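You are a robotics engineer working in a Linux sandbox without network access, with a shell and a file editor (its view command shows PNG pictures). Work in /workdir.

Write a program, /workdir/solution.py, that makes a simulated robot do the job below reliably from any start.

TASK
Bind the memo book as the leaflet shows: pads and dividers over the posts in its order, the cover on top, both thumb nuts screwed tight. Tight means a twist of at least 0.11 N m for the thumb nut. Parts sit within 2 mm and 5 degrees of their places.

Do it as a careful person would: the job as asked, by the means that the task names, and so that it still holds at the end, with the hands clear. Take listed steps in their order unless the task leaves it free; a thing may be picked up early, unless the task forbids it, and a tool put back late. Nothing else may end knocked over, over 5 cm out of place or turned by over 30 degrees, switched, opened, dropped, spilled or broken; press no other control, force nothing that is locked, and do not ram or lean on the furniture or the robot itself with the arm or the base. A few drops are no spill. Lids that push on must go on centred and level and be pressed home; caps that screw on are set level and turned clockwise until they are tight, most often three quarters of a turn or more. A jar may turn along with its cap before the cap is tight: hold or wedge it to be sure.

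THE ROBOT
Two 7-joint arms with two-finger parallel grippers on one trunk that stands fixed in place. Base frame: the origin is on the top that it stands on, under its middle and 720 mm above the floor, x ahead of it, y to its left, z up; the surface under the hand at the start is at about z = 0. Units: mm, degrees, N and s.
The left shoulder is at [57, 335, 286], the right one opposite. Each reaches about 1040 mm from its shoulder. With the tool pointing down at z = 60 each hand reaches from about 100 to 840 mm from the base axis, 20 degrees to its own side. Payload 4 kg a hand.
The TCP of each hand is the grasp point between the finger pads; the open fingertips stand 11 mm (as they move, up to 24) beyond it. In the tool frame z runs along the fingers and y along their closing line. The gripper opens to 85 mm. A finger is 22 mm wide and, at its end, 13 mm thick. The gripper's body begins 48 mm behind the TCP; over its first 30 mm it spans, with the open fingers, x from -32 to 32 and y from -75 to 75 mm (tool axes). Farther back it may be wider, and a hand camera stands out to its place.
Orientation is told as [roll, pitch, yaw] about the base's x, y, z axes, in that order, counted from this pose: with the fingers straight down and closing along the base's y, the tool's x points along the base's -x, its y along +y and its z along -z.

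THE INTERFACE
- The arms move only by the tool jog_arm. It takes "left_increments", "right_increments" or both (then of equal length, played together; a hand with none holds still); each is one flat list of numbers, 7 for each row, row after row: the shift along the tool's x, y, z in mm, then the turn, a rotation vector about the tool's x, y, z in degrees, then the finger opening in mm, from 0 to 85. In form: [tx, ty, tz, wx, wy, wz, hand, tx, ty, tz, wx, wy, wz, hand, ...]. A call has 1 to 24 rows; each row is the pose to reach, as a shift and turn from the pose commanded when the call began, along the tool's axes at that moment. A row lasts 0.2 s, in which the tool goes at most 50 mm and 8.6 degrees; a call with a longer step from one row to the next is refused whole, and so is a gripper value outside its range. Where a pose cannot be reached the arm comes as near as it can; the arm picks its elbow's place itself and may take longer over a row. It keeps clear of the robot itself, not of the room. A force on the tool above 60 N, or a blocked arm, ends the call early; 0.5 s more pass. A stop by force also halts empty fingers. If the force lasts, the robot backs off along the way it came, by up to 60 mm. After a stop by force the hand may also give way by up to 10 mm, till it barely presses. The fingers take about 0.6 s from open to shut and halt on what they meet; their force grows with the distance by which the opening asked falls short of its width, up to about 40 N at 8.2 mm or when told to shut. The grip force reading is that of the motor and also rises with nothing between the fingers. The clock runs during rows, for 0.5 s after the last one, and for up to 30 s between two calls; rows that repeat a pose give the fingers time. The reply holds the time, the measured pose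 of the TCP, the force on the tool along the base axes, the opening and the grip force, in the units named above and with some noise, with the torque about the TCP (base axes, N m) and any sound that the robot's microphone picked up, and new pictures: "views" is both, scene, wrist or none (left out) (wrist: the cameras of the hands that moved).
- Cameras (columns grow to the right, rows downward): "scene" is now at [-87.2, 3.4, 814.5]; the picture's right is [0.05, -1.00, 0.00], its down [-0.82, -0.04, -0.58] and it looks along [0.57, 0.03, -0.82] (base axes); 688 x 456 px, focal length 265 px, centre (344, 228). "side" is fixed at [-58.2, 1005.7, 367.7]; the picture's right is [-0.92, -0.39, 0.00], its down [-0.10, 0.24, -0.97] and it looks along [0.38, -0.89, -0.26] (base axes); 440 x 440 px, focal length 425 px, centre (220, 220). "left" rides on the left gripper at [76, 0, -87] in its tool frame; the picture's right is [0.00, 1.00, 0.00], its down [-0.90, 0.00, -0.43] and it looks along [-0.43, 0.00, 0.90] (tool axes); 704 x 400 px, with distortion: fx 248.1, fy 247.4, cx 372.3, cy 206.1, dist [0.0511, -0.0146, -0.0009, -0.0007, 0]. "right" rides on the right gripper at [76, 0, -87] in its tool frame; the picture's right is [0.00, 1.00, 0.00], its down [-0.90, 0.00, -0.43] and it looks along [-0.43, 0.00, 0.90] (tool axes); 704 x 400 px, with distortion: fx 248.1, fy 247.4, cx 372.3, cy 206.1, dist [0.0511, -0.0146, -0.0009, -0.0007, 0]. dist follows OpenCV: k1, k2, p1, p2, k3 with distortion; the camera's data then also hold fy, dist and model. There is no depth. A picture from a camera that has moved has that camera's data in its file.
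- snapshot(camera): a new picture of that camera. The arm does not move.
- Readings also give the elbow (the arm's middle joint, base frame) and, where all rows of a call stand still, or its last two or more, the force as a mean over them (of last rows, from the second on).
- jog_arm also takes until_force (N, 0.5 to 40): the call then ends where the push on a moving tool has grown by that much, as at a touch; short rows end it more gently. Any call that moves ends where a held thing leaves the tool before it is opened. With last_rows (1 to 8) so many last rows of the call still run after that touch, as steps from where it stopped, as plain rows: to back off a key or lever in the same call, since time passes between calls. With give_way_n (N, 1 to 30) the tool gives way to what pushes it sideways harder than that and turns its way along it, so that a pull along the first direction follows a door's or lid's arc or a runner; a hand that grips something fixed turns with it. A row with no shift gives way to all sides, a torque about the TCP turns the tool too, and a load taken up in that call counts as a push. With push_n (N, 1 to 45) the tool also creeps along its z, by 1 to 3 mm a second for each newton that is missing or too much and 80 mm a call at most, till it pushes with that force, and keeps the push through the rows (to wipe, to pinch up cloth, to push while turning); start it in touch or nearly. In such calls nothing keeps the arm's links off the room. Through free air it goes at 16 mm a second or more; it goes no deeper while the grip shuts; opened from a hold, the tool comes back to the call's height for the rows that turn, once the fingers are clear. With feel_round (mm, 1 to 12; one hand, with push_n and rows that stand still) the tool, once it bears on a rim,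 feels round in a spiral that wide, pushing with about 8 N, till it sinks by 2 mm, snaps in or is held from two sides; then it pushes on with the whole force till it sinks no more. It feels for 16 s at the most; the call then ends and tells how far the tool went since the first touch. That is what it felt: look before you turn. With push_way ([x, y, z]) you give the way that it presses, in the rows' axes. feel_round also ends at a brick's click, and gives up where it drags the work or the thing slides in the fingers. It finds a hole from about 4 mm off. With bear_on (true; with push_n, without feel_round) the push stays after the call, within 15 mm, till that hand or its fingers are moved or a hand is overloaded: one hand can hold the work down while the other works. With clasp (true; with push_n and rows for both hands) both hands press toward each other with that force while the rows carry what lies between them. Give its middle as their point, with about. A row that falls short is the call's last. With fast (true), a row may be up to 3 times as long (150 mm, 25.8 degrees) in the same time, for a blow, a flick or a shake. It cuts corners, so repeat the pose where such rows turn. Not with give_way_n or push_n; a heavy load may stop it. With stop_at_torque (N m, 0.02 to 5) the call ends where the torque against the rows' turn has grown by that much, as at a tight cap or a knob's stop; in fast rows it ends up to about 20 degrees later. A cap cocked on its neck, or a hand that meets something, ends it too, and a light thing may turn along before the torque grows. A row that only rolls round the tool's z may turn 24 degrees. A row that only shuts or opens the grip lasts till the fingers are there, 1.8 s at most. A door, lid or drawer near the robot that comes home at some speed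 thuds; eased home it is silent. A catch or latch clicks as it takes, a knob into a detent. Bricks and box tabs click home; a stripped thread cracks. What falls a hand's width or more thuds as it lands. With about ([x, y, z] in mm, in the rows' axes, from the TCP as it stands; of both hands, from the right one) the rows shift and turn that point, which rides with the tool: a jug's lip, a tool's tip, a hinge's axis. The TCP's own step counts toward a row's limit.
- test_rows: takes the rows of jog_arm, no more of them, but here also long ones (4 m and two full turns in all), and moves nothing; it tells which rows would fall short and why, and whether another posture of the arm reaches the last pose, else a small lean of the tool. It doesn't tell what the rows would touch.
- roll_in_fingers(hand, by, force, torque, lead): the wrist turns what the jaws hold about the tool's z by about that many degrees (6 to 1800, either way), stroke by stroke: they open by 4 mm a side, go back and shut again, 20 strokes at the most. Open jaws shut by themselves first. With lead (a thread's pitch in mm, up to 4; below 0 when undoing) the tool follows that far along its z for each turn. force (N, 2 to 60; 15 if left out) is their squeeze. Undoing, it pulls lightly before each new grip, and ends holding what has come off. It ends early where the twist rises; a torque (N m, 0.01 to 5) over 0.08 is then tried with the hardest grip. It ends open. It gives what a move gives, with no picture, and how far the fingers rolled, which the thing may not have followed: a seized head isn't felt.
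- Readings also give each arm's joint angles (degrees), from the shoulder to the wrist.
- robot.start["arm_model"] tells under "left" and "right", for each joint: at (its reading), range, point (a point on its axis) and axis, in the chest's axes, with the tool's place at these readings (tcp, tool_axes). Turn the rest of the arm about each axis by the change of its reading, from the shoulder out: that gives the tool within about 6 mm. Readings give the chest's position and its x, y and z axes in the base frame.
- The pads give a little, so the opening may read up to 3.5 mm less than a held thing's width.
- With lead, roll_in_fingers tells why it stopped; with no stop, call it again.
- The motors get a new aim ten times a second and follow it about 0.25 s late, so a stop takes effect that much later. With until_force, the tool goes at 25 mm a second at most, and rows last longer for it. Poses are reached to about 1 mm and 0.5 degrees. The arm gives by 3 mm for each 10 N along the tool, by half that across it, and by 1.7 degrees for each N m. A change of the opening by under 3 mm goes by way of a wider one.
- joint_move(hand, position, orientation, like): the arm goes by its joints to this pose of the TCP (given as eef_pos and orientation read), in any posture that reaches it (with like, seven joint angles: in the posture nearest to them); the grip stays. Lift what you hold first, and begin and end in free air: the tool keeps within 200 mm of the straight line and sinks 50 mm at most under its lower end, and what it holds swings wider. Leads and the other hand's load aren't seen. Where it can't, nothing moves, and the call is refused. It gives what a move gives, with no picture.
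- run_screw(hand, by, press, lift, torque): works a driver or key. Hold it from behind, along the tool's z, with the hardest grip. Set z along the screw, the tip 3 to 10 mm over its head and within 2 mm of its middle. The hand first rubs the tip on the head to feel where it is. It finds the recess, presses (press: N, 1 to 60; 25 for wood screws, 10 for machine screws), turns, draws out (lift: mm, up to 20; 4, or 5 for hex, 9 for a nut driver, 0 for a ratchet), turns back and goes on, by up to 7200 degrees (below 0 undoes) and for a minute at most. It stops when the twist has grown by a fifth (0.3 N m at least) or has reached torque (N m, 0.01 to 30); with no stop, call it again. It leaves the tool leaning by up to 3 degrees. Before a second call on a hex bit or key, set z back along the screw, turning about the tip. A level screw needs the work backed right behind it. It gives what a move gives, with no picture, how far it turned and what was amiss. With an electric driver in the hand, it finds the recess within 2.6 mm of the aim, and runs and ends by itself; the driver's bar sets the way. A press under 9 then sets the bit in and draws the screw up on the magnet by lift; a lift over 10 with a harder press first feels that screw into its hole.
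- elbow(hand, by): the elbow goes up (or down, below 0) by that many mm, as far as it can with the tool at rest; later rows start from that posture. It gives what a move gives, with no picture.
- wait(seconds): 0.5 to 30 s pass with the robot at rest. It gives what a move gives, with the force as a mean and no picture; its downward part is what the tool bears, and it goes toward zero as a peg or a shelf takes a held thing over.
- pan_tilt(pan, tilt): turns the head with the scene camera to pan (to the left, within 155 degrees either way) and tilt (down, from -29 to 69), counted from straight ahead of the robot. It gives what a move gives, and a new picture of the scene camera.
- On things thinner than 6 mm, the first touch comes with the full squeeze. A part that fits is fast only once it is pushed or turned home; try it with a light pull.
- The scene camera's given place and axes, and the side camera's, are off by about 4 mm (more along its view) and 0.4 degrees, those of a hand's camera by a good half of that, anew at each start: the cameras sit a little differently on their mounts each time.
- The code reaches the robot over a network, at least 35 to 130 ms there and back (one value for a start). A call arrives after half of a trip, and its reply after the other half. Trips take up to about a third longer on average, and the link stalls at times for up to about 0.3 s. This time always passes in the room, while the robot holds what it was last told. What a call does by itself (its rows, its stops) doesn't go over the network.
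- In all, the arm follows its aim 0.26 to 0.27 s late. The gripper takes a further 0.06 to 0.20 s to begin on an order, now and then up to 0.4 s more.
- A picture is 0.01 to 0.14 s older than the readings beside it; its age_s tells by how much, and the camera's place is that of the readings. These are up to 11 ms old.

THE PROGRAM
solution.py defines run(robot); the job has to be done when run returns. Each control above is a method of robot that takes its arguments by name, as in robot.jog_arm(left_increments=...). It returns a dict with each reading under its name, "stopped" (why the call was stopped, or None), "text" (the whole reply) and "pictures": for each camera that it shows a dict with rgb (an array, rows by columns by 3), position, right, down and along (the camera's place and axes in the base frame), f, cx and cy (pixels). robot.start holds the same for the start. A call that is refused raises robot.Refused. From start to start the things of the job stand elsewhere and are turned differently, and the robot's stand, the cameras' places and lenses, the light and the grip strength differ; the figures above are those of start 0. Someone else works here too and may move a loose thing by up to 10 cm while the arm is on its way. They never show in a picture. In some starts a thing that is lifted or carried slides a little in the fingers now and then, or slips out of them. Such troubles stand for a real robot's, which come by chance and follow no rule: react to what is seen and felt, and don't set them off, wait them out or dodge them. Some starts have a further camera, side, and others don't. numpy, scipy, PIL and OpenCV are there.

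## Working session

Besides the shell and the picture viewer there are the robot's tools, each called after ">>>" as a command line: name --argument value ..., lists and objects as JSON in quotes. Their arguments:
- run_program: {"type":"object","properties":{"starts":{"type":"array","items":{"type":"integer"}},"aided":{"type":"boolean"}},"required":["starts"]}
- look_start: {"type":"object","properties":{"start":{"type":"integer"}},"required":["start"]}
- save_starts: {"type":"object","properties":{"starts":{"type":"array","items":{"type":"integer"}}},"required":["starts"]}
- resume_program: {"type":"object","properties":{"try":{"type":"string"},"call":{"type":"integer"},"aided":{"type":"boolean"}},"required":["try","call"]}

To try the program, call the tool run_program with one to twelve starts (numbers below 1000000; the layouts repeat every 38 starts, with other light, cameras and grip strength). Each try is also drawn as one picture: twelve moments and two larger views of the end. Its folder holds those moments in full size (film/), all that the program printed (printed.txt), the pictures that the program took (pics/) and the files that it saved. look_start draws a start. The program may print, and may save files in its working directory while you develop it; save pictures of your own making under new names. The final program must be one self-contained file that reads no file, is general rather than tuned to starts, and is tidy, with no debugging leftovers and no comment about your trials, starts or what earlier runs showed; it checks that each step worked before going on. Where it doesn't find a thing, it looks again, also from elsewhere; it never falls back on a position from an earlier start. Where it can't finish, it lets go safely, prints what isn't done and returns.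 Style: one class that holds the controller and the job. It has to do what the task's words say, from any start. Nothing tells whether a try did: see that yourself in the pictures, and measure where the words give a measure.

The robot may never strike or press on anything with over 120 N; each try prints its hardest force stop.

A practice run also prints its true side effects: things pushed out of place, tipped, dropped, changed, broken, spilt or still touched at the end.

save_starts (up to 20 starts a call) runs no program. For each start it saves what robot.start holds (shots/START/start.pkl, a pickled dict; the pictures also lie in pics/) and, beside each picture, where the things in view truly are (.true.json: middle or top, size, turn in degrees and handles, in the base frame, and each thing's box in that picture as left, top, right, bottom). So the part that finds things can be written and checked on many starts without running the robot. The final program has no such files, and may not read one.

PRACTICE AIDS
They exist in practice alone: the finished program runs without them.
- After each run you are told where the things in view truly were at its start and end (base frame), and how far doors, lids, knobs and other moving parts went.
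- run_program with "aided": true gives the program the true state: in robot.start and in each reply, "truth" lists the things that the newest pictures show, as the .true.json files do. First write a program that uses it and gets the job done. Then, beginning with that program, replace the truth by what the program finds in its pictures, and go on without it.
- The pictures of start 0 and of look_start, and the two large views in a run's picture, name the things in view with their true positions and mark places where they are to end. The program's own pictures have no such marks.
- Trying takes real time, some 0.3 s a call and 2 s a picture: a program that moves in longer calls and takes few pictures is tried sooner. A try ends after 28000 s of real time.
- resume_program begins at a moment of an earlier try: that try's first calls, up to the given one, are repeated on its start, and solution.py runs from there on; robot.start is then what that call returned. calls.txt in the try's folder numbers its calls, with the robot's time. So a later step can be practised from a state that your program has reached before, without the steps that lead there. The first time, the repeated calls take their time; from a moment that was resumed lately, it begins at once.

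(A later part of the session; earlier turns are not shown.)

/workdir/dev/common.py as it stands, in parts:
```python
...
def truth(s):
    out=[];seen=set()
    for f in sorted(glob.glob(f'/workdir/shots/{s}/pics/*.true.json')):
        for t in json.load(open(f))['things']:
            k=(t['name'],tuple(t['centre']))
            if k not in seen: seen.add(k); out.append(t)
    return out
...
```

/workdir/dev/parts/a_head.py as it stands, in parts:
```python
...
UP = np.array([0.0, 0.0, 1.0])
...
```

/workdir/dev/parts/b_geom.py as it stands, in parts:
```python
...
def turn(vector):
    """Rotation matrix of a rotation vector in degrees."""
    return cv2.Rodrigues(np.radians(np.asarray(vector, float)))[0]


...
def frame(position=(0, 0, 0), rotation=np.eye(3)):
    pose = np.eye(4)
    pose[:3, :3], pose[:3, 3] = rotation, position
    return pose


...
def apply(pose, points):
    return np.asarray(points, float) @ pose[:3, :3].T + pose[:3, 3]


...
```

```bash
cd /workdir; cat dev/parts/p_job.py dev/trace.py dev/xbase.py dev/lib.py dev/common.py
```

```text
    # ----------------------------------------------------------------------------------------------------- binding

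    def ready_for_book(self):
        held = self.held
        return self.fits_book(held.hand, held.name, held.grip, held.width, self.ground_at_book(), slack=1.5)

    def slide_down(self, seat):
        """Lowers the held sheet over the posts, easing it sideways where it rubs; tells whether it is on them."""
        hand = self.held.hand
        for _ in range(3):
            before = self.held_bottom()
            if before > POST_TOP - 5:
                self.creep(hand, shifted(self.pose(hand), UP * (max(seat, POST_TOP - 7) - before)), 4.5, 20)
            if self.held_bottom() < POST_TOP - 5:
                self.creep(hand, shifted(self.pose(hand), UP * (seat - self.held_bottom())), 4.5, 4)
            if self.held_bottom() < seat + 1.5 or self.held_bottom() > before - 0.7:
                break
            self.move(hand, shifted(self.pose(hand), np.clip(0.25 * self.force(hand), -0.7, 0.7) * [1, 1, 0]))
        return self.held_bottom() < max(seat + 1.5, POST_TOP - 7)

    def thread(self):
        """Puts the held sheet over the posts and tells whether it lies in its place then."""
        held = self.held

        def tool_at(bottom):
            return self.on_posts(held.name, bottom) @ inverse(held.grip)

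        for x, y in ((0, 0), (0, 0), (1.6, 0), (-1.6, 0), (0, 1.6), (0, -1.6)):
            if not self.carry(tool_at(POST_TOP + 20)) or not self.ready_for_book():
                break
            self.align(held.hand, shifted(tool_at(POST_TOP + 3.5), [x, y, 0]))
            if self.slide_down(self.seat_for(held.name, held.grip, held.width, self.ground_at_book())):
                self.let_go()
                break
            self.move(held.hand, shifted(self.pose(held.hand), UP * 15), 5)
        if self.held is not None:
            self.set_down()
            return False
        return self.over_book(self.last_places[held.name], 200, 140) and self.lies_bound(held.hand, held.name)

    def look_at_book(self, hand):
        yaw = 90 if np.sin(np.radians(yaw_and_lean(self.pose(hand))[0])) > 0 else -90
        return self.look_at(hand, self.book[:3, 3] + UP * self.stack_top(), 185, (0,), yaw)

    def feel_height(self, hand, spot, expected, force):
        """Presses the shut fingertips on a spot of the book and tells how high that lies."""
        self.set_opening(hand, 0)
        place, yaw = apply(self.book, [*spot, 0]) * [1, 1, 0], yaw_and_lean(self.pose(hand))[0]
        for turned, pitch in itertools.product((0, 180), (0, 12, -12)):
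            tool = tool_pose(place + UP * (expected + 11 * abs(np.sin(np.radians(pitch)))), yaw + turned, pitch) @ frame((0, 0, -fingertip(0)))
            above = shifted(tool, UP * (POST_TOP + 18 - expected))
            if self.reachable(hand, tool, 0) and self.travel(hand, above):
                self.align(hand, above)
                self.creep(hand, shifted(tool, -UP * 4), force, 12)
                height = expected + self.pose(hand)[2, 3] - tool[2, 3]
                self.move(hand, above, 15)
                return height
        return np.inf

    def lies_bound(self, hand, name):
        """Checks that a sheet lies flat on the stack with both posts through it, and presses it home if it hangs high."""
        home, height = self.on_posts(name, self.stack_top()), SHEET_SIZE[name][2]
        for pressed in (False, True):
            views = self.look_at_book(hand)
            if not views:
                return False
            fit = fit_sheet(views, name, [shifted(home, UP * z) for z in (0, 6, 14)], (), (2, 2, 5, 4, 4, 2), (9, 5, 2.5, 2.5))
            off = step_between(home, fit.pose)
            if fit.score < 0.45 or np.linalg.norm(off[:2]) > 3.5 or abs(off[5]) > 4:
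                return False
            if pressed or off[2] < 2 and np.linalg.norm(off[3:5]) < 3:
                break
            if self.feel_height(hand, (0, HOLES[0, 1] - 4), self.stack_top() + height, 10) > self.stack_top() + height + 2:
                return False
        self.bound.append(name)
        self.measure_posts(views[0])
        return True

    def start_nut(self):
        """Sets the held nut level on a free post and turns it on; tells whether it stays there."""
        held, post = self.held, self.free_post()

        def tool_at(bottom):
            tool = self.screwing_pose(held.hand, post, 0)
            return shifted(tool, (self.on_post(post, bottom) - tool @ held.grip)[:3, 3])

        for x, y in ((0, 0), (0, 0), (1.3, 0), (-1.3, 0), (0, 1.3), (0, -1.3)):
            if not self.carry(tool_at(POST_TOP + 16)):
                break
            self.align(held.hand, shifted(tool_at(POST_TOP + 3), [x, y, 0]))
            self.creep(held.hand, shifted(self.pose(held.hand), -UP * 11), 3, 20)
            self.jog(held.hand, [self.pose(held.hand)], hold=5, push_n=4)
            if self.width(held.hand) > held.width - 4.5 and self.held_bottom() < POST_TOP - 1.8:
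                self.held = None
                self.roll(held.hand, 360)
                return self.sits_on_post(held.hand, post)
            self.move(held.hand, shifted(self.pose(held.hand), UP * 15), 5)
        if self.held is not None:
            self.set_down()
        return False

    def roll(self, hand, by):
        """Turns the nut between a hand's fingers clockwise and tells whether it took the full twist."""
        reply = self.call("roll_in_fingers", hand=hand, by=by, force=15, torque=TIGHTEN_TO, lead=THREAD_PITCH)
        self.opening[hand] = 34.0
        return "rose to the torque" in (reply["stopped"] or "")

    def sits_on_post(self, hand, post):
        self.move(hand, shifted(self.pose(hand), UP * 30), 10)
        views, home = self.look_at_book(hand), self.on_post(post, self.stack_top() + 2)
        if not views:
            return False
        pose = fit_outline(views, NUT_OUTLINE, home, (1.5, 1.5, 3, 0, 0, 0), (7, 4, 2.5), "brass")
        if support(views, NUT_OUTLINE, pose, "brass").rim < 0.5 or pose_gap(pose, home)[0] > 6:
            return False
        self.started.append(post)
        return True

    def tighten(self, hand, post):
        """Turns a nut till it takes the full twist twice over and bears on the cover."""
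        height, took = self.stack_top() + 4 + fingertip(2 * NUT_RADIUS), 0
        if not self.travel(hand, self.screwing_pose(hand, post, height + 28), opening=34):
            return False
        for call in range(7):
            self.align(hand, self.screwing_pose(hand, post, height + max(0.0, 3 - 1.6 * call) * (not took)))
            took = took + 1 if self.roll(hand, 60 if took else 720) else 0
            if took == 2:
                break
        self.move(hand, shifted(self.pose(hand), UP * 30), 10)
        top = self.stack_top() + NUT_HEIGHT
        return took == 2 and self.feel_height(hand, HOLES[post], top, 3) < top + 1.5

    def bring(self, name, fit_on):
        """Fetches a thing, clearing the way to it, till fit_on has put it in its place."""
        for _ in range(14):
            move = self.prepare_move(name)
            if not self.pick(move):
                continue
            if not (move.for_book and self.ready_for_book()):
                self.set_down()
            elif fit_on():
                return
        raise RuntimeError(f"the {title(name)} could not be put on")

    # ----------------------------------------------------------------------------------------------------- the job

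    def get_to_know_the_bench(self):
        """Finds the book, the leaflet and the parts, and returns the sheets in the order in which they go on."""
        self.find_the_book()
        views, order, measured = [], None, False
        for hand in self.hands_by_reach(self.book[:3, 3])[::-1]:
            measured |= self.calibrate(hand, (0.7, 0.7, 0, 0, 0, 0.5) if measured else (9, 9, 0, 0, 0, 3))
            order = order or self.read_leaflet()
            views += self.survey_views(hand)
        if not measured:
            raise RuntimeError("the posts could not be measured")
        self.take_in(views, self.bench[:3, 3], 480)
        self.sweep(self.all_found)
        return [*order, "cover"]

    def bind_book(self):
        for name in self.get_to_know_the_bench():
            self.bring(name, self.thread)
        for _ in HOLES:
            self.bring("nut", self.start_nut)
            if self.tighten(self.active, self.started[-1]):
                self.tight.append(self.started[-1])

    def run(self):
        trouble = "a nut did not come tight"
        try:
            self.bind_book()
        except RuntimeError as error:
            trouble = str(error)
        if self.held is not None:
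            self.set_down()
        for hand in HANDS:
            self.park(hand)
        left = [title(name) for name in SHEET_SIZE if name not in self.bound] + ["thumb nut"] * (len(HOLES) - len(self.tight))
        print(f"Not done: {trouble}. Still to be bound or tightened: {', '.join(left)}." if left
              else f"The book is bound in the leaflet's order, and both nuts took {TIGHTEN_TO} N m.")


def run(robot):
    MemoBinder(robot).run()


# ======================= development tracing =======================
import os, re, sys, time, pickle, traceback, functools
_log = open('log.txt', 'w', buffering=1); _depth = [0]; _views = []; _B = [None]; _truth = {}
np.set_printoptions(linewidth=200, suppress=True)
def L(*a): print(f"{_B[0].state['t']:6.1f} " + ' ' * _depth[0], *a, file=_log)
def _p(P): return f"({P[0,3]:.1f},{P[1,3]:.1f},{P[2,3]:.1f} y{heading(P[:3,0]):.0f} t{tilt_of(P[:3,2]):.1f})"
def _t(P):
    y, l = yaw_and_lean(P); return f"<{P[0,3]:.1f},{P[1,3]:.1f},{P[2,3]:.1f} y{y:.0f} t{np.linalg.norm(l):.0f}>"
def _kind(n): return {'cover': 'front cover', 'nut': 'thumb nut'}.get(n) or ('punched note pad' if n in PADS else 'tab divider')
def _err(n, P):
    c = [t for t in _truth.get('now', []) if t['name'] == _kind(n)]
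    if not c: return ''
    q = apply(P, [6.5 if n in DIVIDERS else 0, 0, 0]); t = min(c, key=lambda t: np.linalg.norm(q - t['centre']))
    return f" err{(q - t['centre']).round(1)}y{0 if n == 'nut' else wrap(heading(P[:3,0]) - t['yaw']):.0f}t{tilt_of(P[:3,2]) - t['tilt']:.0f}"
def _s(x):
    if isinstance(x, np.ndarray): return _t(x) if x.shape == (4, 4) else str(x.round(1)) if x.size < 8 else 'arr'
    if isinstance(x, float): return f'{x:.1f}'
    if isinstance(x, SimpleNamespace):
        if hasattr(x, 'rgb'): return 'view'
        if hasattr(x, 'grasps'): return f"move[{x.thing.name}{_p(x.thing.pose)} s{x.thing.score:.2f} book={x.for_book} {[g.hand[0] + f'{g.cost:.1f}' for g in x.grasps]}]"
        if hasattr(x, 'bite'): return f"grasp[{x.hand[0]}{_t(x.tool)} c{x.cost:.1f} u{inverse(x.grip)[0,3]:.0f} p{level_pitch(x.grip):.0f} r{np.degrees(np.arcsin(x.grip[1,2])):.0f} o{x.opening:.0f} b{x.bite:.1f} rm{x.room_shut:.1f}/{x.room_open:.1f}]"
        if hasattr(x, 'pose'): return f"{getattr(x, 'name', '')}{_p(x.pose)} s{getattr(x, 'score', 0):.2f}"
        return 'ns'
    if isinstance(x, list): return f'{len(x)}items' if x and not isinstance(x[0], str) else str(x)
    return getattr(x, '__name__', None) or str(x)
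def _trace(name, enter=True, after=None, quiet=None):
    f = getattr(MemoBinder, name)
    def g(self, *a, **k):
        if enter: L(name, *[_s(x) for x in a]); _depth[0] += 1
        try: r = f(self, *a, **k)
        finally: _depth[0] -= enter
        if not (quiet and quiet(r)): L('=' + name, *([] if enter else [_s(x) for x in a]), '->', _s(r), after(self, *a) if after else '')
        return r
    g.__name__ = name; setattr(MemoBinder, name, g)
def _hand(b, h=None, *a):
    h = h if isinstance(h, str) else b.active
    return f"{_t(b.pose(h))} F{b.force(h)} w{b.width(h)}"
def _world(b, views, place, radius):
    return ' '.join(f"{t.name}{_p(t.pose)}s{t.score:.2f}{_err(t.name, t.pose) if radius < 300 else ''}" for t in b.loose_things() + (b.boards if radius > 300 else []) if setattr(t, 'score', getattr(t, 'score', 0)) or radius > 300 or t.views is views) + (f" missing {[n for n in SHEET_SIZE if n not in b.sheets and n not in b.bound]} nuts{len(b.nuts)}" if not b.all_found() else '')
for n in ('bring', 'search', 'sweep', 'pick', 'thread', 'set_down', 'start_nut', 'tighten', 'lies_bound'): _trace(n, quiet=lambda r: r is None)
_trace('calibrate', False, lambda b, h, l: f"{_p(b.book)} mount{b.mounts[h][:3,3].round(1)}")
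_trace('read_leaflet', False, lambda b: _p(b.leaflet))
_trace('take_in', False, _world)
_trace('reach_down', True, _hand); _trace('creep', False, _hand); _trace('set_opening', False, _hand); _trace('roll', False, _hand)
_trace('still_there', False, lambda b, t, v: _err(t.name, t.pose))
_trace('still_held', False, lambda b: f"grip{b.held.grip[:3,3].round(1)} p{level_pitch(b.held.grip):.1f} r{np.degrees(np.arcsin(b.held.grip[1,2])):.1f} fit{_fit[0]:.2f}{_err(b.held.name, b.held_pose())}" if b.held else _hand(b))
_trace('slide_down', False, lambda b, s: f"bottom {b.held_bottom():.1f}")
_trace('feel_height', False); _trace('sits_on_post', False); _trace('measure_posts', False, lambda b, v: _p(b.book))
_trace('ready_for_book', False, quiet=lambda r: r)
_trace('travel', False, lambda b, h, *a: f"{_hand(b, h)} q{b.joints(h).round()}", quiet=lambda r: r)
_trace('look_at', False, quiet=lambda r: r)
_fit = [0]; _fh = fit_held
def fit_held(*a):
    r = _fh(*a); _fit[0] = r.score; return r
_fs = fit_sheet
def fit_sheet(*a, **k):
    r = _fs(*a, **k)
    if sys._getframe(1).f_code.co_name in ('lies_bound', 'still_there'): L(' fit', _s(r), _err(r.name, r.pose))
    return r
_call = MemoBinder.call
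def _call2(self, control, **k):
    r = _call(self, control, **k); _truth['calls'] = _truth.get('calls', 0) + 1
    if r.get('truth'): _truth['now'] = r['truth']
    if r['stopped'] and 'changed by as much' not in r['stopped']: L('!', control, r['stopped'][:150], r['text'][:150] if r['stopped'] == 'refused' else '', r.get('fingers rolled', ''))
    for key in r:
        if 'sound' in key or 'heard' in key: L('!!', key, r[key])
    return r
MemoBinder.call = _call2
_ra = MemoBinder.robot_agrees
def _ra2(self, hand, poses):
    picked = [poses[i] for i in np.unique(np.linspace(0, len(poses) - 1, 24).round().astype(int))]
    try: t = self.robot.test_rows(**self.rows(hand, picked))["text"]
    except self.robot.Refused as e: t = 'would fall short ' + str(e)
    if 'would fall short' in t: L('disagree', _t(self.pose(hand)), _t(poses[-1]), t[:170])
    return 'would fall short' not in t
MemoBinder.robot_agrees = _ra2
_vw = MemoBinder.view
def _vw2(self, camera):
    v = _vw(self, camera)
    _views.append(dict(t=self.state['t'], by=sys._getframe(1).f_code.co_name, png=cv2.imencode('.png', v.rgb)[1], truth=self.state.get('truth'),
                       held=self.held and (self.held.name, self.held.grip.copy()), book=self.book, bound=list(self.bound),
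                       **{k: getattr(v, k) for k in ('lens', 'camera', 'dist', 'tool', 'mount', 'opening')}))
    return v
MemoBinder.view = _vw2
_worlds = []; _nm = MemoBinder.next_move
def _nm2(self, wanted):
    strip = lambda t: SimpleNamespace(**{k: v for k, v in vars(t).items() if k not in ('views', 'fits')})
    _worlds.append(dict(t=self.state['t'], wanted=wanted.name, sheets={n: strip(t) for n, t in self.sheets.items()}, nuts=[strip(t) for t in self.nuts], boards=[strip(t) for t in self.boards],
                        state={k: v for k, v in self.state.items() if k not in ('pictures', 'truth')},
                        **{k: pickle.loads(pickle.dumps(getattr(self, k))) for k in ('book', 'bench', 'leaflet', 'bound', 'started', 'misses', 'arms', 'mounts', 'active')}))
    t0 = time.process_time(); r = _nm(self, wanted); L('next', _s(r), f'{time.process_time() - t0:.1f}s'); return r
MemoBinder.next_move = _nm2
def run(robot):
    t0 = time.time(); b = _B[0] = MemoBinder(robot)
    try: b.run()
    except Exception: L(traceback.format_exc()); print(traceback.format_exc()[-400:])
    finally:
        L(f"END bound {len(b.bound)} tight {len(b.tight)} real {time.time() - t0:.0f} cpu {time.process_time():.0f} pics {len(_views)}")
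        pickle.dump((_views, _worlds), open('trace.pkl', 'wb'))
import numpy as np, pickle, os, sys, time
from scipy.spatial.transform import Rotation as Rot
R0=np.diag([-1.,1,-1])
def rpy(r,p,y): return Rot.from_euler('xyz',[r,p,y],degrees=True).as_matrix()@R0
class X:
    def __init__(s,robot):
        s.r=robot; s.last=robot.start; s.log=[]; s.grip={h:min(85,robot.start[h+'_gripper_width']) for h in('left','right')}
        s.cmd={h:s.pose(h) for h in('left','right')}
    def pose(s,h): return np.array(s.last[h+'_eef_pos']),rpy(*s.last[h+'_orientation'])
    def do(s,name,tag='',quiet=False,**k):
        r=getattr(s.r,name)(**k)
        if 'left_eef_pos' in r: s.last=r
        s.log.append((name,tag,k,r))
        h=k.get('hand') or ('left' if 'left_increments' in k else 'right' if 'right_increments' in k else s.h)
        s.h=h
        if name in('joint_move','roll_in_fingers') : s.cmd[h]=s.pose(h)
        if not quiet:
            if h+'_eef_pos' in r:
                extra={a:b for a,b in r.items() if a not in s.r.start and a!='truth' and 'allow' not in a and 'mean' not in a and 'stopped' not in a}
                print(name[:5],tag,r['t'],r[h+'_eef_pos'],r[h+'_orientation'],'F',r[h+'_ft_force'],'T',r[h+'_ft_torque'],'w',r[h+'_gripper_width'],r[h+'_gripper_force'],'q',[round(a) for a in r[h+'_joint angles']],(r['stopped'] or '')[:60],extra or '')
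            else: print(name,tag,r['text'])
        return r
    def go(s,h,p,R=None,grip=None,step=40,astep=7,hold=1,tag='',**k):
        p0,Ra=s.cmd[h]
        if R is None: R=Ra
        if p is None: p=p0
        p=np.array(p,float)
        if grip is not None: s.grip[h]=grip
        d=Ra.T@(p-p0); w=Rot.from_matrix(Ra.T@R).as_rotvec(degrees=True)
        n=int(max(1,np.ceil(np.linalg.norm(d)/step),np.ceil(np.linalg.norm(w)/astep)))
        if n+hold>24:
            pm=(p0+p)/2; Rm=Ra@Rot.from_rotvec(w/2,degrees=True).as_matrix()
            s.go(h,pm,Rm,grip,step,astep,0,tag+'~',quiet=True)
            return s.go(h,p,R,grip,step,astep,hold,tag,**k)
        rows=[]
        for i in list(range(1,n+1))+[n]*hold: rows+=[*(d*i/n),*(w*i/n),s.grip[h]]
        r=s.do('jog_arm',tag,**{h+'_increments':[float(x) for x in rows]},**k)
        s.cmd[h]=(p,R)
        if r['stopped'] or 'push_n' in k or np.linalg.norm(s.pose(h)[0]-p)>8: s.cmd[h]=s.pose(h)
        return r
    def dump(s,name='log.pkl'): pickle.dump(s.log,open(name,'wb'))
import glob,sys
sys.path.insert(0,'/workdir/dev')
from common import *; from data import *
for f in sorted(glob.glob('/workdir/dev/parts/[a-l]_*.py')): exec(compile(open(f).read(),f,'exec'))
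ORDER=['pink','orange','yellow','teal','green','purple','blue','cover']
STARTS=[4,23,7,11,14,28,34,10,27,13,21,26,31,32]
def true_sheets(s):
    T=truth(s%38); out={}
    pads=iter(PADS); divs=iter(DIVIDERS)
    L=[t for t in T if t['name'] in('punched note pad','tab divider','front cover')]
    return L
def tp(s):
    return dict(zip(ORDER,true_sheets(s)))
def tpose(t,tilt=(0,0)):
    P=frame(t['centre'],turn(UP*t['yaw'])@turn([*tilt,0]))
    return P@frame((-6.5,0,0)) if t['name']=='tab divider' else P
def draw(im,view,outline,pose,col=(0,0,255),sc=1):
    for p in project(view,apply(pose,outline[:,:3])): cv2.circle(im,(int(round((p[0]*sc+(sc-1)/2)*16)),int(round((p[1]*sc+(sc-1)/2)*16))),12,col,-1,cv2.LINE_AA,4)
BOOK={13:(290,-420),14:(290,-320),17:(290,-320),18:(290,180),25:(290,-420)}
def tbook(s):
    B=[t['centre'] for t in truth(s%38) if t['name']=='back cover']; B=B[0] if B else BOOK[s%38]
    return frame((B[0],B[1],8),turn(UP*-90))
def start_views(s):
    d=load(s); out=[]
    for cam,p in d['pictures'].items():
        if cam=='side': continue
        lens=np.array([[p["f"],0,p["cx"]],[0,p.get("fy",p["f"]),p["cy"]],[0,0,1]])
        C=frame(p['position'],Rotation.from_matrix(np.array([p['right'],p['down'],p['along']]).T).as_matrix())
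        v=SimpleNamespace(rgb=np.ascontiguousarray(p['rgb']),lens=lens,camera=cam,dist=np.array(p.get('dist',np.zeros(5)),float),tool=C,mount=np.eye(4),opening=None)
        if cam in HANDS:
            v.tool=frame(d[cam+'_eef_pos'],Rotation.from_euler('xyz',d[cam+'_orientation'],degrees=True).as_matrix()@TOOL_DOWN); v.mount=inverse(v.tool)@C; v.opening=85
        out.append(prepare(v))
    return out
def cviews(s):
    M=pickle.load(open('/workdir/dev/data/mounts.pkl','rb')); V=views(s)
    for g,v in V:
        if v.camera in HANDS: v.mount=M[s,v.camera]
        prepare(v)
    return V
def troom(s):
    t=[t for t in truth(s%38) if t['name']=='leaflet']; B=tbook(s); bench=B@frame((0,0,-8),turn(UP*90))
    L=frame((*t[0]['centre'][:2],0),turn(UP*(t[0]['yaw']+90)))@frame((-117.5,0,0)) if t else bench@frame((185,0,0))
    card=frame(rotation=turn([0,37.4,0]))
    return L,[box(L@card@frame((5,0,150)),(10,426,304)),box(bench@frame((198,610,0))@card@frame((5,0,160)),(10,226,324))]
import pickle, json, glob, numpy as np, cv2
def load(s):
    return pickle.load(open(f'/workdir/shots/{s}/start.pkl','rb'))
def truth(s):
    out=[];seen=set()
    for f in sorted(glob.glob(f'/workdir/shots/{s}/pics/*.true.json')):
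        for t in json.load(open(f))['things']:
            k=(t['name'],tuple(t['centre']))
            if k not in seen: seen.add(k); out.append(t)
    return out
def save(name,rgb,scale=1):
    if scale!=1: rgb=cv2.resize(rgb,None,fx=scale,fy=scale,interpolation=cv2.INTER_CUBIC)
    cv2.imwrite(f'/workdir/v/{name}.png',rgb[...,::-1] if rgb.ndim==3 else rgb)
```

```bash
cd /workdir; grep -n "bring cover" runs/010_start4/log.txt; awk '/bring cover/{f=1} f' runs/010_start4/log.txt | cut -c1-260 | head -120
```

```text
196: 466.7  bring cover thread
 466.7  bring cover thread
 466.7   next move[cover(446.9,122.0,9.7 y-83 t22.4) s0.88 book=True ['l8.5', 'l8.7', 'r8.8', 'r9.2']] 0.4s
 476.3   =take_in 2items [446.9 122.    9.7] 160 -> None cover(446.3,122.1,11.4 y-83 t21.7)s0.88 err[ 0.3  0.1 -0.6]y-0t-0
 476.3   next move[cover(446.3,122.1,11.4 y-83 t21.7) s0.88 book=True ['l6.8', 'l7.2', 'r7.4', 'r7.4']] 0.4s
 476.3   pick move[cover(446.3,122.1,11.4 y-83 t21.7) s0.88 book=True ['l6.8', 'l7.2', 'r7.4', 'r7.4']]
 478.8     fit cover(446.0,122.4,10.6 y-83 t21.5) s0.93  err[ 0.   0.4 -1.4]y-0t-1
 478.8    =still_there cover(446.2,122.1,11.4 y-83 t21.8) s0.88 view -> True  err[ 0.2  0.1 -0.6]y-0t-0
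 480.1    reach_down grasp[l<447.8,118.3,23.4 y97 t6> c6.9 u4 p-0 r-16 o70 b2.4 rm0.0/2.6]
 487.5     =creep left <447.2,118.2,17.8 y97 t6> 3.5 10 -> False <447.2,117.8,20.5 y97 t6> F[ 0.1 -0.7  2. ] w70.2
 488.5    =reach_down -> True <447.3,118.2,21.3 y96 t6> F[ 0.  -1.   0.3] w70.2
 490.5    =set_opening left 47.6 -> True <449.1,117.8,26.9 y96 t5> F[-1.2  1.1 10.1] w50.0
 492.8    =set_opening left 69.6 -> True <448.7,117.6,28.9 y96 t5> F[ 0.8  0.  -0.5] w70.3
 494.7   =pick -> False 
 494.7   next move[cover(446.2,122.1,11.4 y-83 t21.8) s0.88 book=True ['l7.0', 'l7.5', 'r7.6', 'r7.7']] 0.4s
 498.3   =take_in 2items [446.2 122.1  11.4] 160 -> None cover(450.0,122.3,10.4 y-83 t20.0)s0.89 err[ 0.   0.3 -0.6]y-0t-0
 498.3   next move[cover(450.0,122.3,10.4 y-83 t20.0) s0.89 book=True ['l8.7', 'l9.2', 'r9.3', 'r9.4']] 0.4s
 498.3   pick move[cover(450.0,122.3,10.4 y-83 t20.0) s0.89 book=True ['l8.7', 'l9.2', 'r9.3', 'r9.4']]
 500.7     fit cover(450.0,122.5,10.1 y-83 t20.0) s0.94  err[ 0.   0.5 -0.9]y-0t-0
 500.7    =still_there cover(450.1,122.3,10.4 y-83 t19.9) s0.89 view -> True  err[ 0.1  0.3 -0.6]y-0t-0
 502.1    reach_down grasp[l<452.9,106.6,23.0 y97 t5> c8.8 u16 p-0 r-15 o70 b1.6 rm0.0/2.9]
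 509.1     =creep left <452.4,106.5,17.1 y97 t5> 3.5 10 -> False <452.8,106.4,19.8 y97 t5> F[-0.4  0.  -0.2] w70.6
 510.2    =reach_down -> True <452.9,106.5,21.9 y97 t5> F[-0.6 -0.1 -0.2] w70.6
 512.2    =set_opening left 47.8 -> True <453.5,105.9,27.3 y97 t4> F[-3.4  0.9 12.5] w48.5
 514.4    =set_opening left 69.8 -> True <453.1,105.9,28.1 y97 t4> F[-0.3 -0.6  0.4] w69.5
 516.3   =pick -> False 
 516.3   next move[cover(450.1,122.3,10.4 y-83 t19.9) s0.89 book=True ['l9.4', 'l9.8', 'r10.0', 'r10.0']] 0.3s
 519.9   =take_in 2items [450.1 122.3  10.4] 160 -> None cover(455.3,122.4,9.6 y-83 t18.3)s0.89 err[ 0.3  0.4 -1.4]y0t0
 519.9   next move[cover(455.3,122.4,9.6 y-83 t18.3) s0.89 book=True ['l7.7', 'l8.2', 'r8.3', 'r8.4']] 0.4s
 519.9   pick move[cover(455.3,122.4,9.6 y-83 t18.3) s0.89 book=True ['l7.7', 'l8.2', 'r8.3', 'r8.4']]
 522.2     fit cover(455.2,122.6,9.6 y-83 t18.6) s0.94  err[ 0.2  0.6 -1.4]y0t1
 522.2    =still_there cover(455.3,122.4,9.7 y-83 t18.5) s0.89 view -> True  err[ 0.3  0.4 -1.3]y0t0
 523.6    reach_down grasp[l<459.8,94.8,22.7 y97 t4> c8.4 u28 p-0 r-14 o70 b2.1 rm0.0/3.1]
 531.0     =creep left <459.3,94.7,16.7 y97 t4> 3.5 10 -> False <459.6,95.0,19.4 y98 t4> F[ 0.3 -0.3  0.9] w70.2
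 532.1    =reach_down -> True <459.4,95.3,21.1 y98 t4> F[-0.1  0.9  0. ] w70.2
 533.6    =set_opening left 48.0 -> True <459.2,93.9,26.5 y97 t4> F[-4.3  0.  11.3] w50.4
 535.9    =set_opening left 70.0 -> True <459.2,93.8,28.2 y98 t4> F[ 0.9 -0.4 -0.2] w70.4
 537.7   =pick -> False 
 537.7   next move[cover(455.3,122.4,9.7 y-83 t18.5) s0.89 book=True ['l8.5', 'l8.9', 'r9.1', 'r9.1']] 0.4s
 541.4   =take_in 2items [455.3 122.4   9.7] 160 -> None cover(458.9,122.6,3.8 y-83 t6.7)s0.95 err[-0.1 -0.4 -1.2]y-0t1
 541.4   next move[cover(458.9,122.6,3.8 y-83 t6.7) s0.95 book=True ['l2.4', 'l2.9', 'r3.3', 'r3.3']] 0.4s
 541.4   pick move[cover(458.9,122.6,3.8 y-83 t6.7) s0.95 book=True ['l2.4', 'l2.9', 'r3.3', 'r3.3']]
 543.7     fit cover(458.4,122.5,3.7 y-83 t6.3) s0.93  err[-0.6 -0.5 -1.3]y-0t0
 543.7    =still_there cover(458.8,122.5,3.9 y-83 t6.7) s0.95 view -> True  err[-0.2 -0.5 -1.1]y-0t1
 545.2    reach_down grasp[l<461.2,114.8,22.6 y97 t5> c2.5 u8 p-0 r-2 o71 b2.1 rm0.0/3.0]
 552.6     =creep left <460.7,114.7,16.6 y97 t5> 3.5 10 -> False <460.4,115.2,19.3 y97 t5> F[-0.6  0.1  1.6] w71.1
 553.7    =reach_down -> True <461.1,114.1,21.8 y97 t5> F[-0.4  0.2 -0.9] w71.1
 555.6    ! jog_arm stopped in row 2 (left hand): the held thing left the tool; the commanded pose is now the measured one  
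 555.6    =set_opening left 49.1 -> False <463.8,113.2,25.5 y97 t4> F[-0.3 -0.1  3.2] w49.1
 556.9    =set_opening left 71.1 -> True <463.0,113.7,24.2 y97 t4> F[ 1.3  0.  -0.2] w70.9
 558.7   =pick -> False 
 558.7   next move[cover(458.8,122.5,3.9 y-83 t6.7) s0.95 book=True ['l2.7', 'l3.2', 'r3.3', 'r3.4']] 0.3s
 562.3   =take_in 2items [458.8 122.5   3.9] 160 -> None cover(460.1,122.4,0.9 y-84 t0.8)s0.96 err[ 0.1 -0.6 -1.1]y-0t1
 562.3   next move[cover(460.1,122.4,0.9 y-84 t0.8) s0.96 book=True ['l10.8', 'l11.2', 'r11.4', 'r11.4']] 0.3s
 562.3   pick move[cover(460.1,122.4,0.9 y-84 t0.8) s0.96 book=True ['l10.8', 'l11.2', 'r11.4', 'r11.4']]
 564.7     fit cover(459.8,122.8,0.8 y-84 t0.3) s0.92  err[-0.2 -0.2 -1.2]y-0t0
 564.7    =still_there cover(460.1,122.4,0.9 y-84 t0.7) s0.96 view -> True  err[ 0.1 -0.6 -1.1]y-0t1
 566.1    reach_down grasp[l<464.2,82.7,21.4 y96 t1> c11.4 u40 p-0 r0 o71 b1.5 rm1.7/0.0]
 573.1     =creep left <464.1,82.7,18.4 y96 t1> 3.5 10 -> False <464.3,82.9,21.3 y96 t1> F[ 0.7 -0.1  1.6] w71.4
 574.2    =reach_down -> True <464.2,82.6,21.6 y95 t0> F[-0.1 -0.1  2.2] w71.4
 575.5    =set_opening left 49.0 -> True <465.3,81.2,26.3 y95 t1> F[ 0.6 -1.3 11.1] w49.6
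 577.4    =set_opening left 71.0 -> True <465.2,81.5,26.5 y95 t1> F[-0.2  0.8  0.3] w71.1
 579.2   =pick -> False 
 579.2   next move[cover(460.1,122.4,0.9 y-84 t0.7) s0.96 book=True ['l13.9', 'l14.3', 'r14.5', 'r14.5']] 0.3s
 583.5   =take_in 2items [460.1 122.4   0.9] 160 -> None cover(468.8,119.8,0.9 y-91 t0.5)s0.96 err[-0.2 -0.2 -1.1]y0t1
 583.5   next move[cover(468.8,119.8,0.9 y-91 t0.5) s0.96 book=True []] 0.3s
 590.1   =take_in 2items [468.8 119.8   0.9] 160 -> None cover(469.0,119.7,0.6 y-91 t0.8)s0.96 err[-0.  -0.3 -1.4]y0t1
 590.1   next move[cover(469.0,119.7,0.6 y-91 t0.8) s0.96 book=True []] 0.3s
 590.1   pick move[cover(469.0,119.7,0.6 y-91 t0.8) s0.96 book=True []]
 590.1   =pick -> False 
 590.1   next move[cover(469.0,119.7,0.6 y-91 t0.8) s0.96 book=True []] 0.3s
 602.3   =take_in 2items [469.  119.7   0.6] 160 -> None cover(468.9,119.7,0.7 y-91 t0.2)s0.94 err[-0.1 -0.3 -1.3]y0t0
 602.3   next move[cover(468.9,119.7,0.7 y-91 t0.2) s0.94 book=True []] 0.3s
 617.0   =take_in 2items [468.9 119.7   0.7] 160 -> None cover(469.1,119.7,0.6 y-91 t0.8)s0.96 err[ 0.1 -0.3 -1.4]y0t1
 617.0   next move[cover(469.1,119.7,0.6 y-91 t0.8) s0.96 book=True []] 0.3s
 617.0   pick move[cover(469.1,119.7,0.6 y-91 t0.8) s0.96 book=True []]
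 617.0   =pick -> False 
 617.0   next move[cover(469.1,119.7,0.6 y-91 t0.8) s0.96 book=True []] 0.3s
 631.9   =take_in 2items [469.1 119.7   0.6] 160 -> None cover(468.9,119.6,0.8 y-91 t0.3)s0.95 err[-0.1 -0.4 -1.2]y0t0
 631.9   next move[cover(468.9,119.6,0.8 y-91 t0.3) s0.95 book=True []] 0.2s
 646.1   =take_in 2items [468.9 119.6   0.8] 160 -> None cover(469.2,119.7,0.2 y-91 t0.3)s0.96 err[ 0.2 -0.3 -1.8]y0t0
 646.1   next move[cover(469.2,119.7,0.2 y-91 t0.3) s0.96 book=True []] 0.3s
 646.1   pick move[cover(469.2,119.7,0.2 y-91 t0.3) s0.96 book=True []]
 646.1   =pick -> False 
 646.1   next move[cover(469.2,119.7,0.2 y-91 t0.3) s0.96 book=True []] 0.3s
 660.7   =take_in 2items [469.2 119.7   0.2] 160 -> None cover(469.0,119.7,0.7 y-91 t0.3)s0.95 err[ 0.  -0.3 -1.3]y0t0
 660.7   next move[cover(469.0,119.7,0.7 y-91 t0.3) s0.95 book=True []] 0.2s
 675.4   =take_in 2items [469.  119.7   0.7] 160 -> None cover(468.9,119.6,0.9 y-90 t0.9)s0.96 err[-0.1 -0.4 -1.1]y1t1
 675.4   next move[cover(468.9,119.6,0.9 y-90 t0.9) s0.96 book=True []] 0.2s
 675.4   pick move[cover(468.9,119.6,0.9 y-90 t0.9) s0.96 book=True []]
 675.4   =pick -> False 
 675.4   next move[cover(468.9,119.6,0.9 y-90 t0.9) s0.96 book=True []] 0.2s
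 690.0   =take_in 2items [468.9 119.6   0.9] 160 -> None cover(468.8,119.6,1.1 y-91 t0.4)s0.96 err[-0.2 -0.4 -0.9]y0t0
 690.0   next move[cover(468.8,119.6,1.1 y-91 t0.4) s0.96 book=True []] 0.2s
 704.2   =take_in 2items [468.8 119.6   1.1] 160 -> None cover(469.1,119.9,0.9 y-91 t0.9)s0.96 err[ 0.1 -0.1 -1.1]y0t1
 704.2   next move[cover(469.1,119.9,0.9 y-91 t0.9) s0.96 book=True []] 0.3s
 704.2   pick move[cover(469.1,119.9,0.9 y-91 t0.9) s0.96 book=True []]
 704.2   =pick -> False 
 704.2   next move[cover(469.1,119.9,0.9 y-91 t0.9) s0.96 book=True []] 0.3s
 718.7   =take_in 2items [469.1 119.9   0.9] 160 -> None cover(469.0,119.6,0.8 y-91 t0.2)s0.95 err[ 0.  -0.4 -1.2]y0t0
 718.7   next move[cover(469.0,119.6,0.8 y-91 t0.2) s0.95 book=True []] 0.2s
 733.4   =take_in 2items [469.  119.6   0.8] 160 -> None cover(469.0,119.6,0.8 y-91 t0.6)s0.96 err[-0.  -0.4 -1.2]y0t1
 733.4   next move[cover(469.0,119.6,0.8 y-91 t0.6) s0.96 book=True []] 0.3s
 733.4   pick move[cover(469.0,119.6,0.8 y-91 t0.6) s0.96 book=True []]
 733.4   =pick -> False 
 733.4   next move[cover(469.0,119.6,0.8 y-91 t0.6) s0.96 book=True []] 0.3s
 748.4   =take_in 2items [469.  119.6   0.8] 160 -> None cover(468.9,119.8,0.8 y-91 t0.1)s0.95 err[-0.1 -0.2 -1.2]y0t0
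 748.4   next move[cover(468.9,119.8,0.8 y-91 t0.1) s0.95 book=True []] 0.2s
 762.9   =take_in 2items [468.9 119.8   0.8] 160 -> None cover(469.0,119.6,0.9 y-90 t0.6)s0.96 err[-0.  -0.4 -1.1]y1t1
 762.9   next move[cover(469.0,119.6,0.9 y-90 t0.6) s0.96 book=True []] 0.3s
 762.9   pick move[cover(469.0,119.6,0.9 y-90 t0.6) s0.96 book=True []]
 762.9   =pick -> False 
 762.9   next move[cover(469.0,119.6,0.9 y-90 t0.6) s0.96 book=True []] 0.3s
 777.5   =take_in 2items [469.  119.6   0.9] 160 -> None cover(468.9,119.7,0.6 y-91 t0.2)s0.95 err[-0.1 -0.3 -1.4]y0t0
 777.5   next move[cover(468.9,119.7,0.6 y-91 t0.2) s0.95 book=True []] 0.2s
 792.0   =take_in 2items [468.9 119.7   0.6] 160 -> None cover(468.9,119.7,0.9 y-91 t0.5)s0.96 err[-0.1 -0.3 -1.1]y0t1
 792.0   next move[cover(468.9,119.7,0.9 y-91 t0.5) s0.96 book=True []] 0.2s
 792.0   pick move[cover(468.9,119.7,0.9 y-91 t0.5) s0.96 book=True []]
 792.0   =pick -> False 
 792.0   next move[cover(468.9,119.7,0.9 y-91 t0.5) s0.96 book=True []] 0.2s
 806.8   =take_in 2items [468.9 119.7   0.9] 160 -> None cover(468.8,119.7,0.9 y-91 t0.2)s0.95 err[-0.2 -0.3 -1.1]y0t0
```

```bash
cd /workdir; cat > /tmp/cov.py <<'E'
import sys; sys.path.insert(0,'/workdir/dev')
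from lib import *
im=np.full((5*250,8*250,3),255,np.uint8)
for s in range(38):
    T=truth(s); c=[t for t in T if t['name']=='front cover']
    if not c: print(s,'no cover'); continue
    c=c[0]; ox,oy=(s%8)*250+125,(s//8)*250+125
    sub=np.full((250,250,3),255,np.uint8)
    if s==0: print(set(t['name'] for t in T), c)
    for t in sorted(T,key=lambda t:t['centre'][2]):
        if 'size' not in t or 'centre' not in t: continue
        if t['name'] in('leaflet',): 
            P=frame(t['centre'],turn(UP*t['yaw']))
        P=frame(t['centre'],turn(UP*t['yaw']))
        sz=np.array(t['size'],float)/2
        pts=apply(P,np.array([[-1,-1,0],[1,-1,0],[1,1,0],[-1,1,0]])*sz)-c['centre']
        px=np.c_[125-pts[:,1],125-pts[:,0]]
        col={'front cover':(0,0,255),'punched note pad':(0,160,0),'tab divider':(255,0,0)}.get(t['name'],(90,90,90))
        cv2.polylines(sub,[np.round(px*16).astype(np.int32)],True,col,1,cv2.LINE_AA,4)
        if 'rest' in t['name']:
            for y in(-50,50):
                pts=apply(P,np.array([[-165,y-4,0],[165,y-4,0],[165,y+4,0],[-165,y+4,0]]))-c['centre']; px=np.c_[125-pts[:,1],125-pts[:,0]]
                cv2.fillPoly(sub,[np.round(px*16).astype(np.int32)],(120,170,210),cv2.LINE_AA,4)
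    cv2.putText(sub,f"{s} t{c['tilt']:.0f} z{c['centre'][2]:.0f} ({c['centre'][0]:.0f},{c['centre'][1]:.0f})",(3,14),0,.5,(0,0,0),1,cv2.LINE_AA)
    cv2.rectangle(sub,(0,0),(249,249),(0,0,0))
    im[oy-125:oy+125,ox-125:ox+125]=sub
cv2.imwrite('/workdir/v/cov.png',im)
E
python /tmp/cov.py
```

```text
{'tab divider', 'page rest', 'punched note pad', 'window handle', 'nut board', 'thumb nut', 'front cover', 'back cover', 'leaflet'} {'name': 'front cover', 'centre': [491.0, 471.0, 13.0], 'size': [120.0, 58.0, 3.0], 'yaw': -176.0, 'tilt': 24, 'foot_top_z': [0.0, 26.0], 'box': [497, 53, 555, 166]}
```

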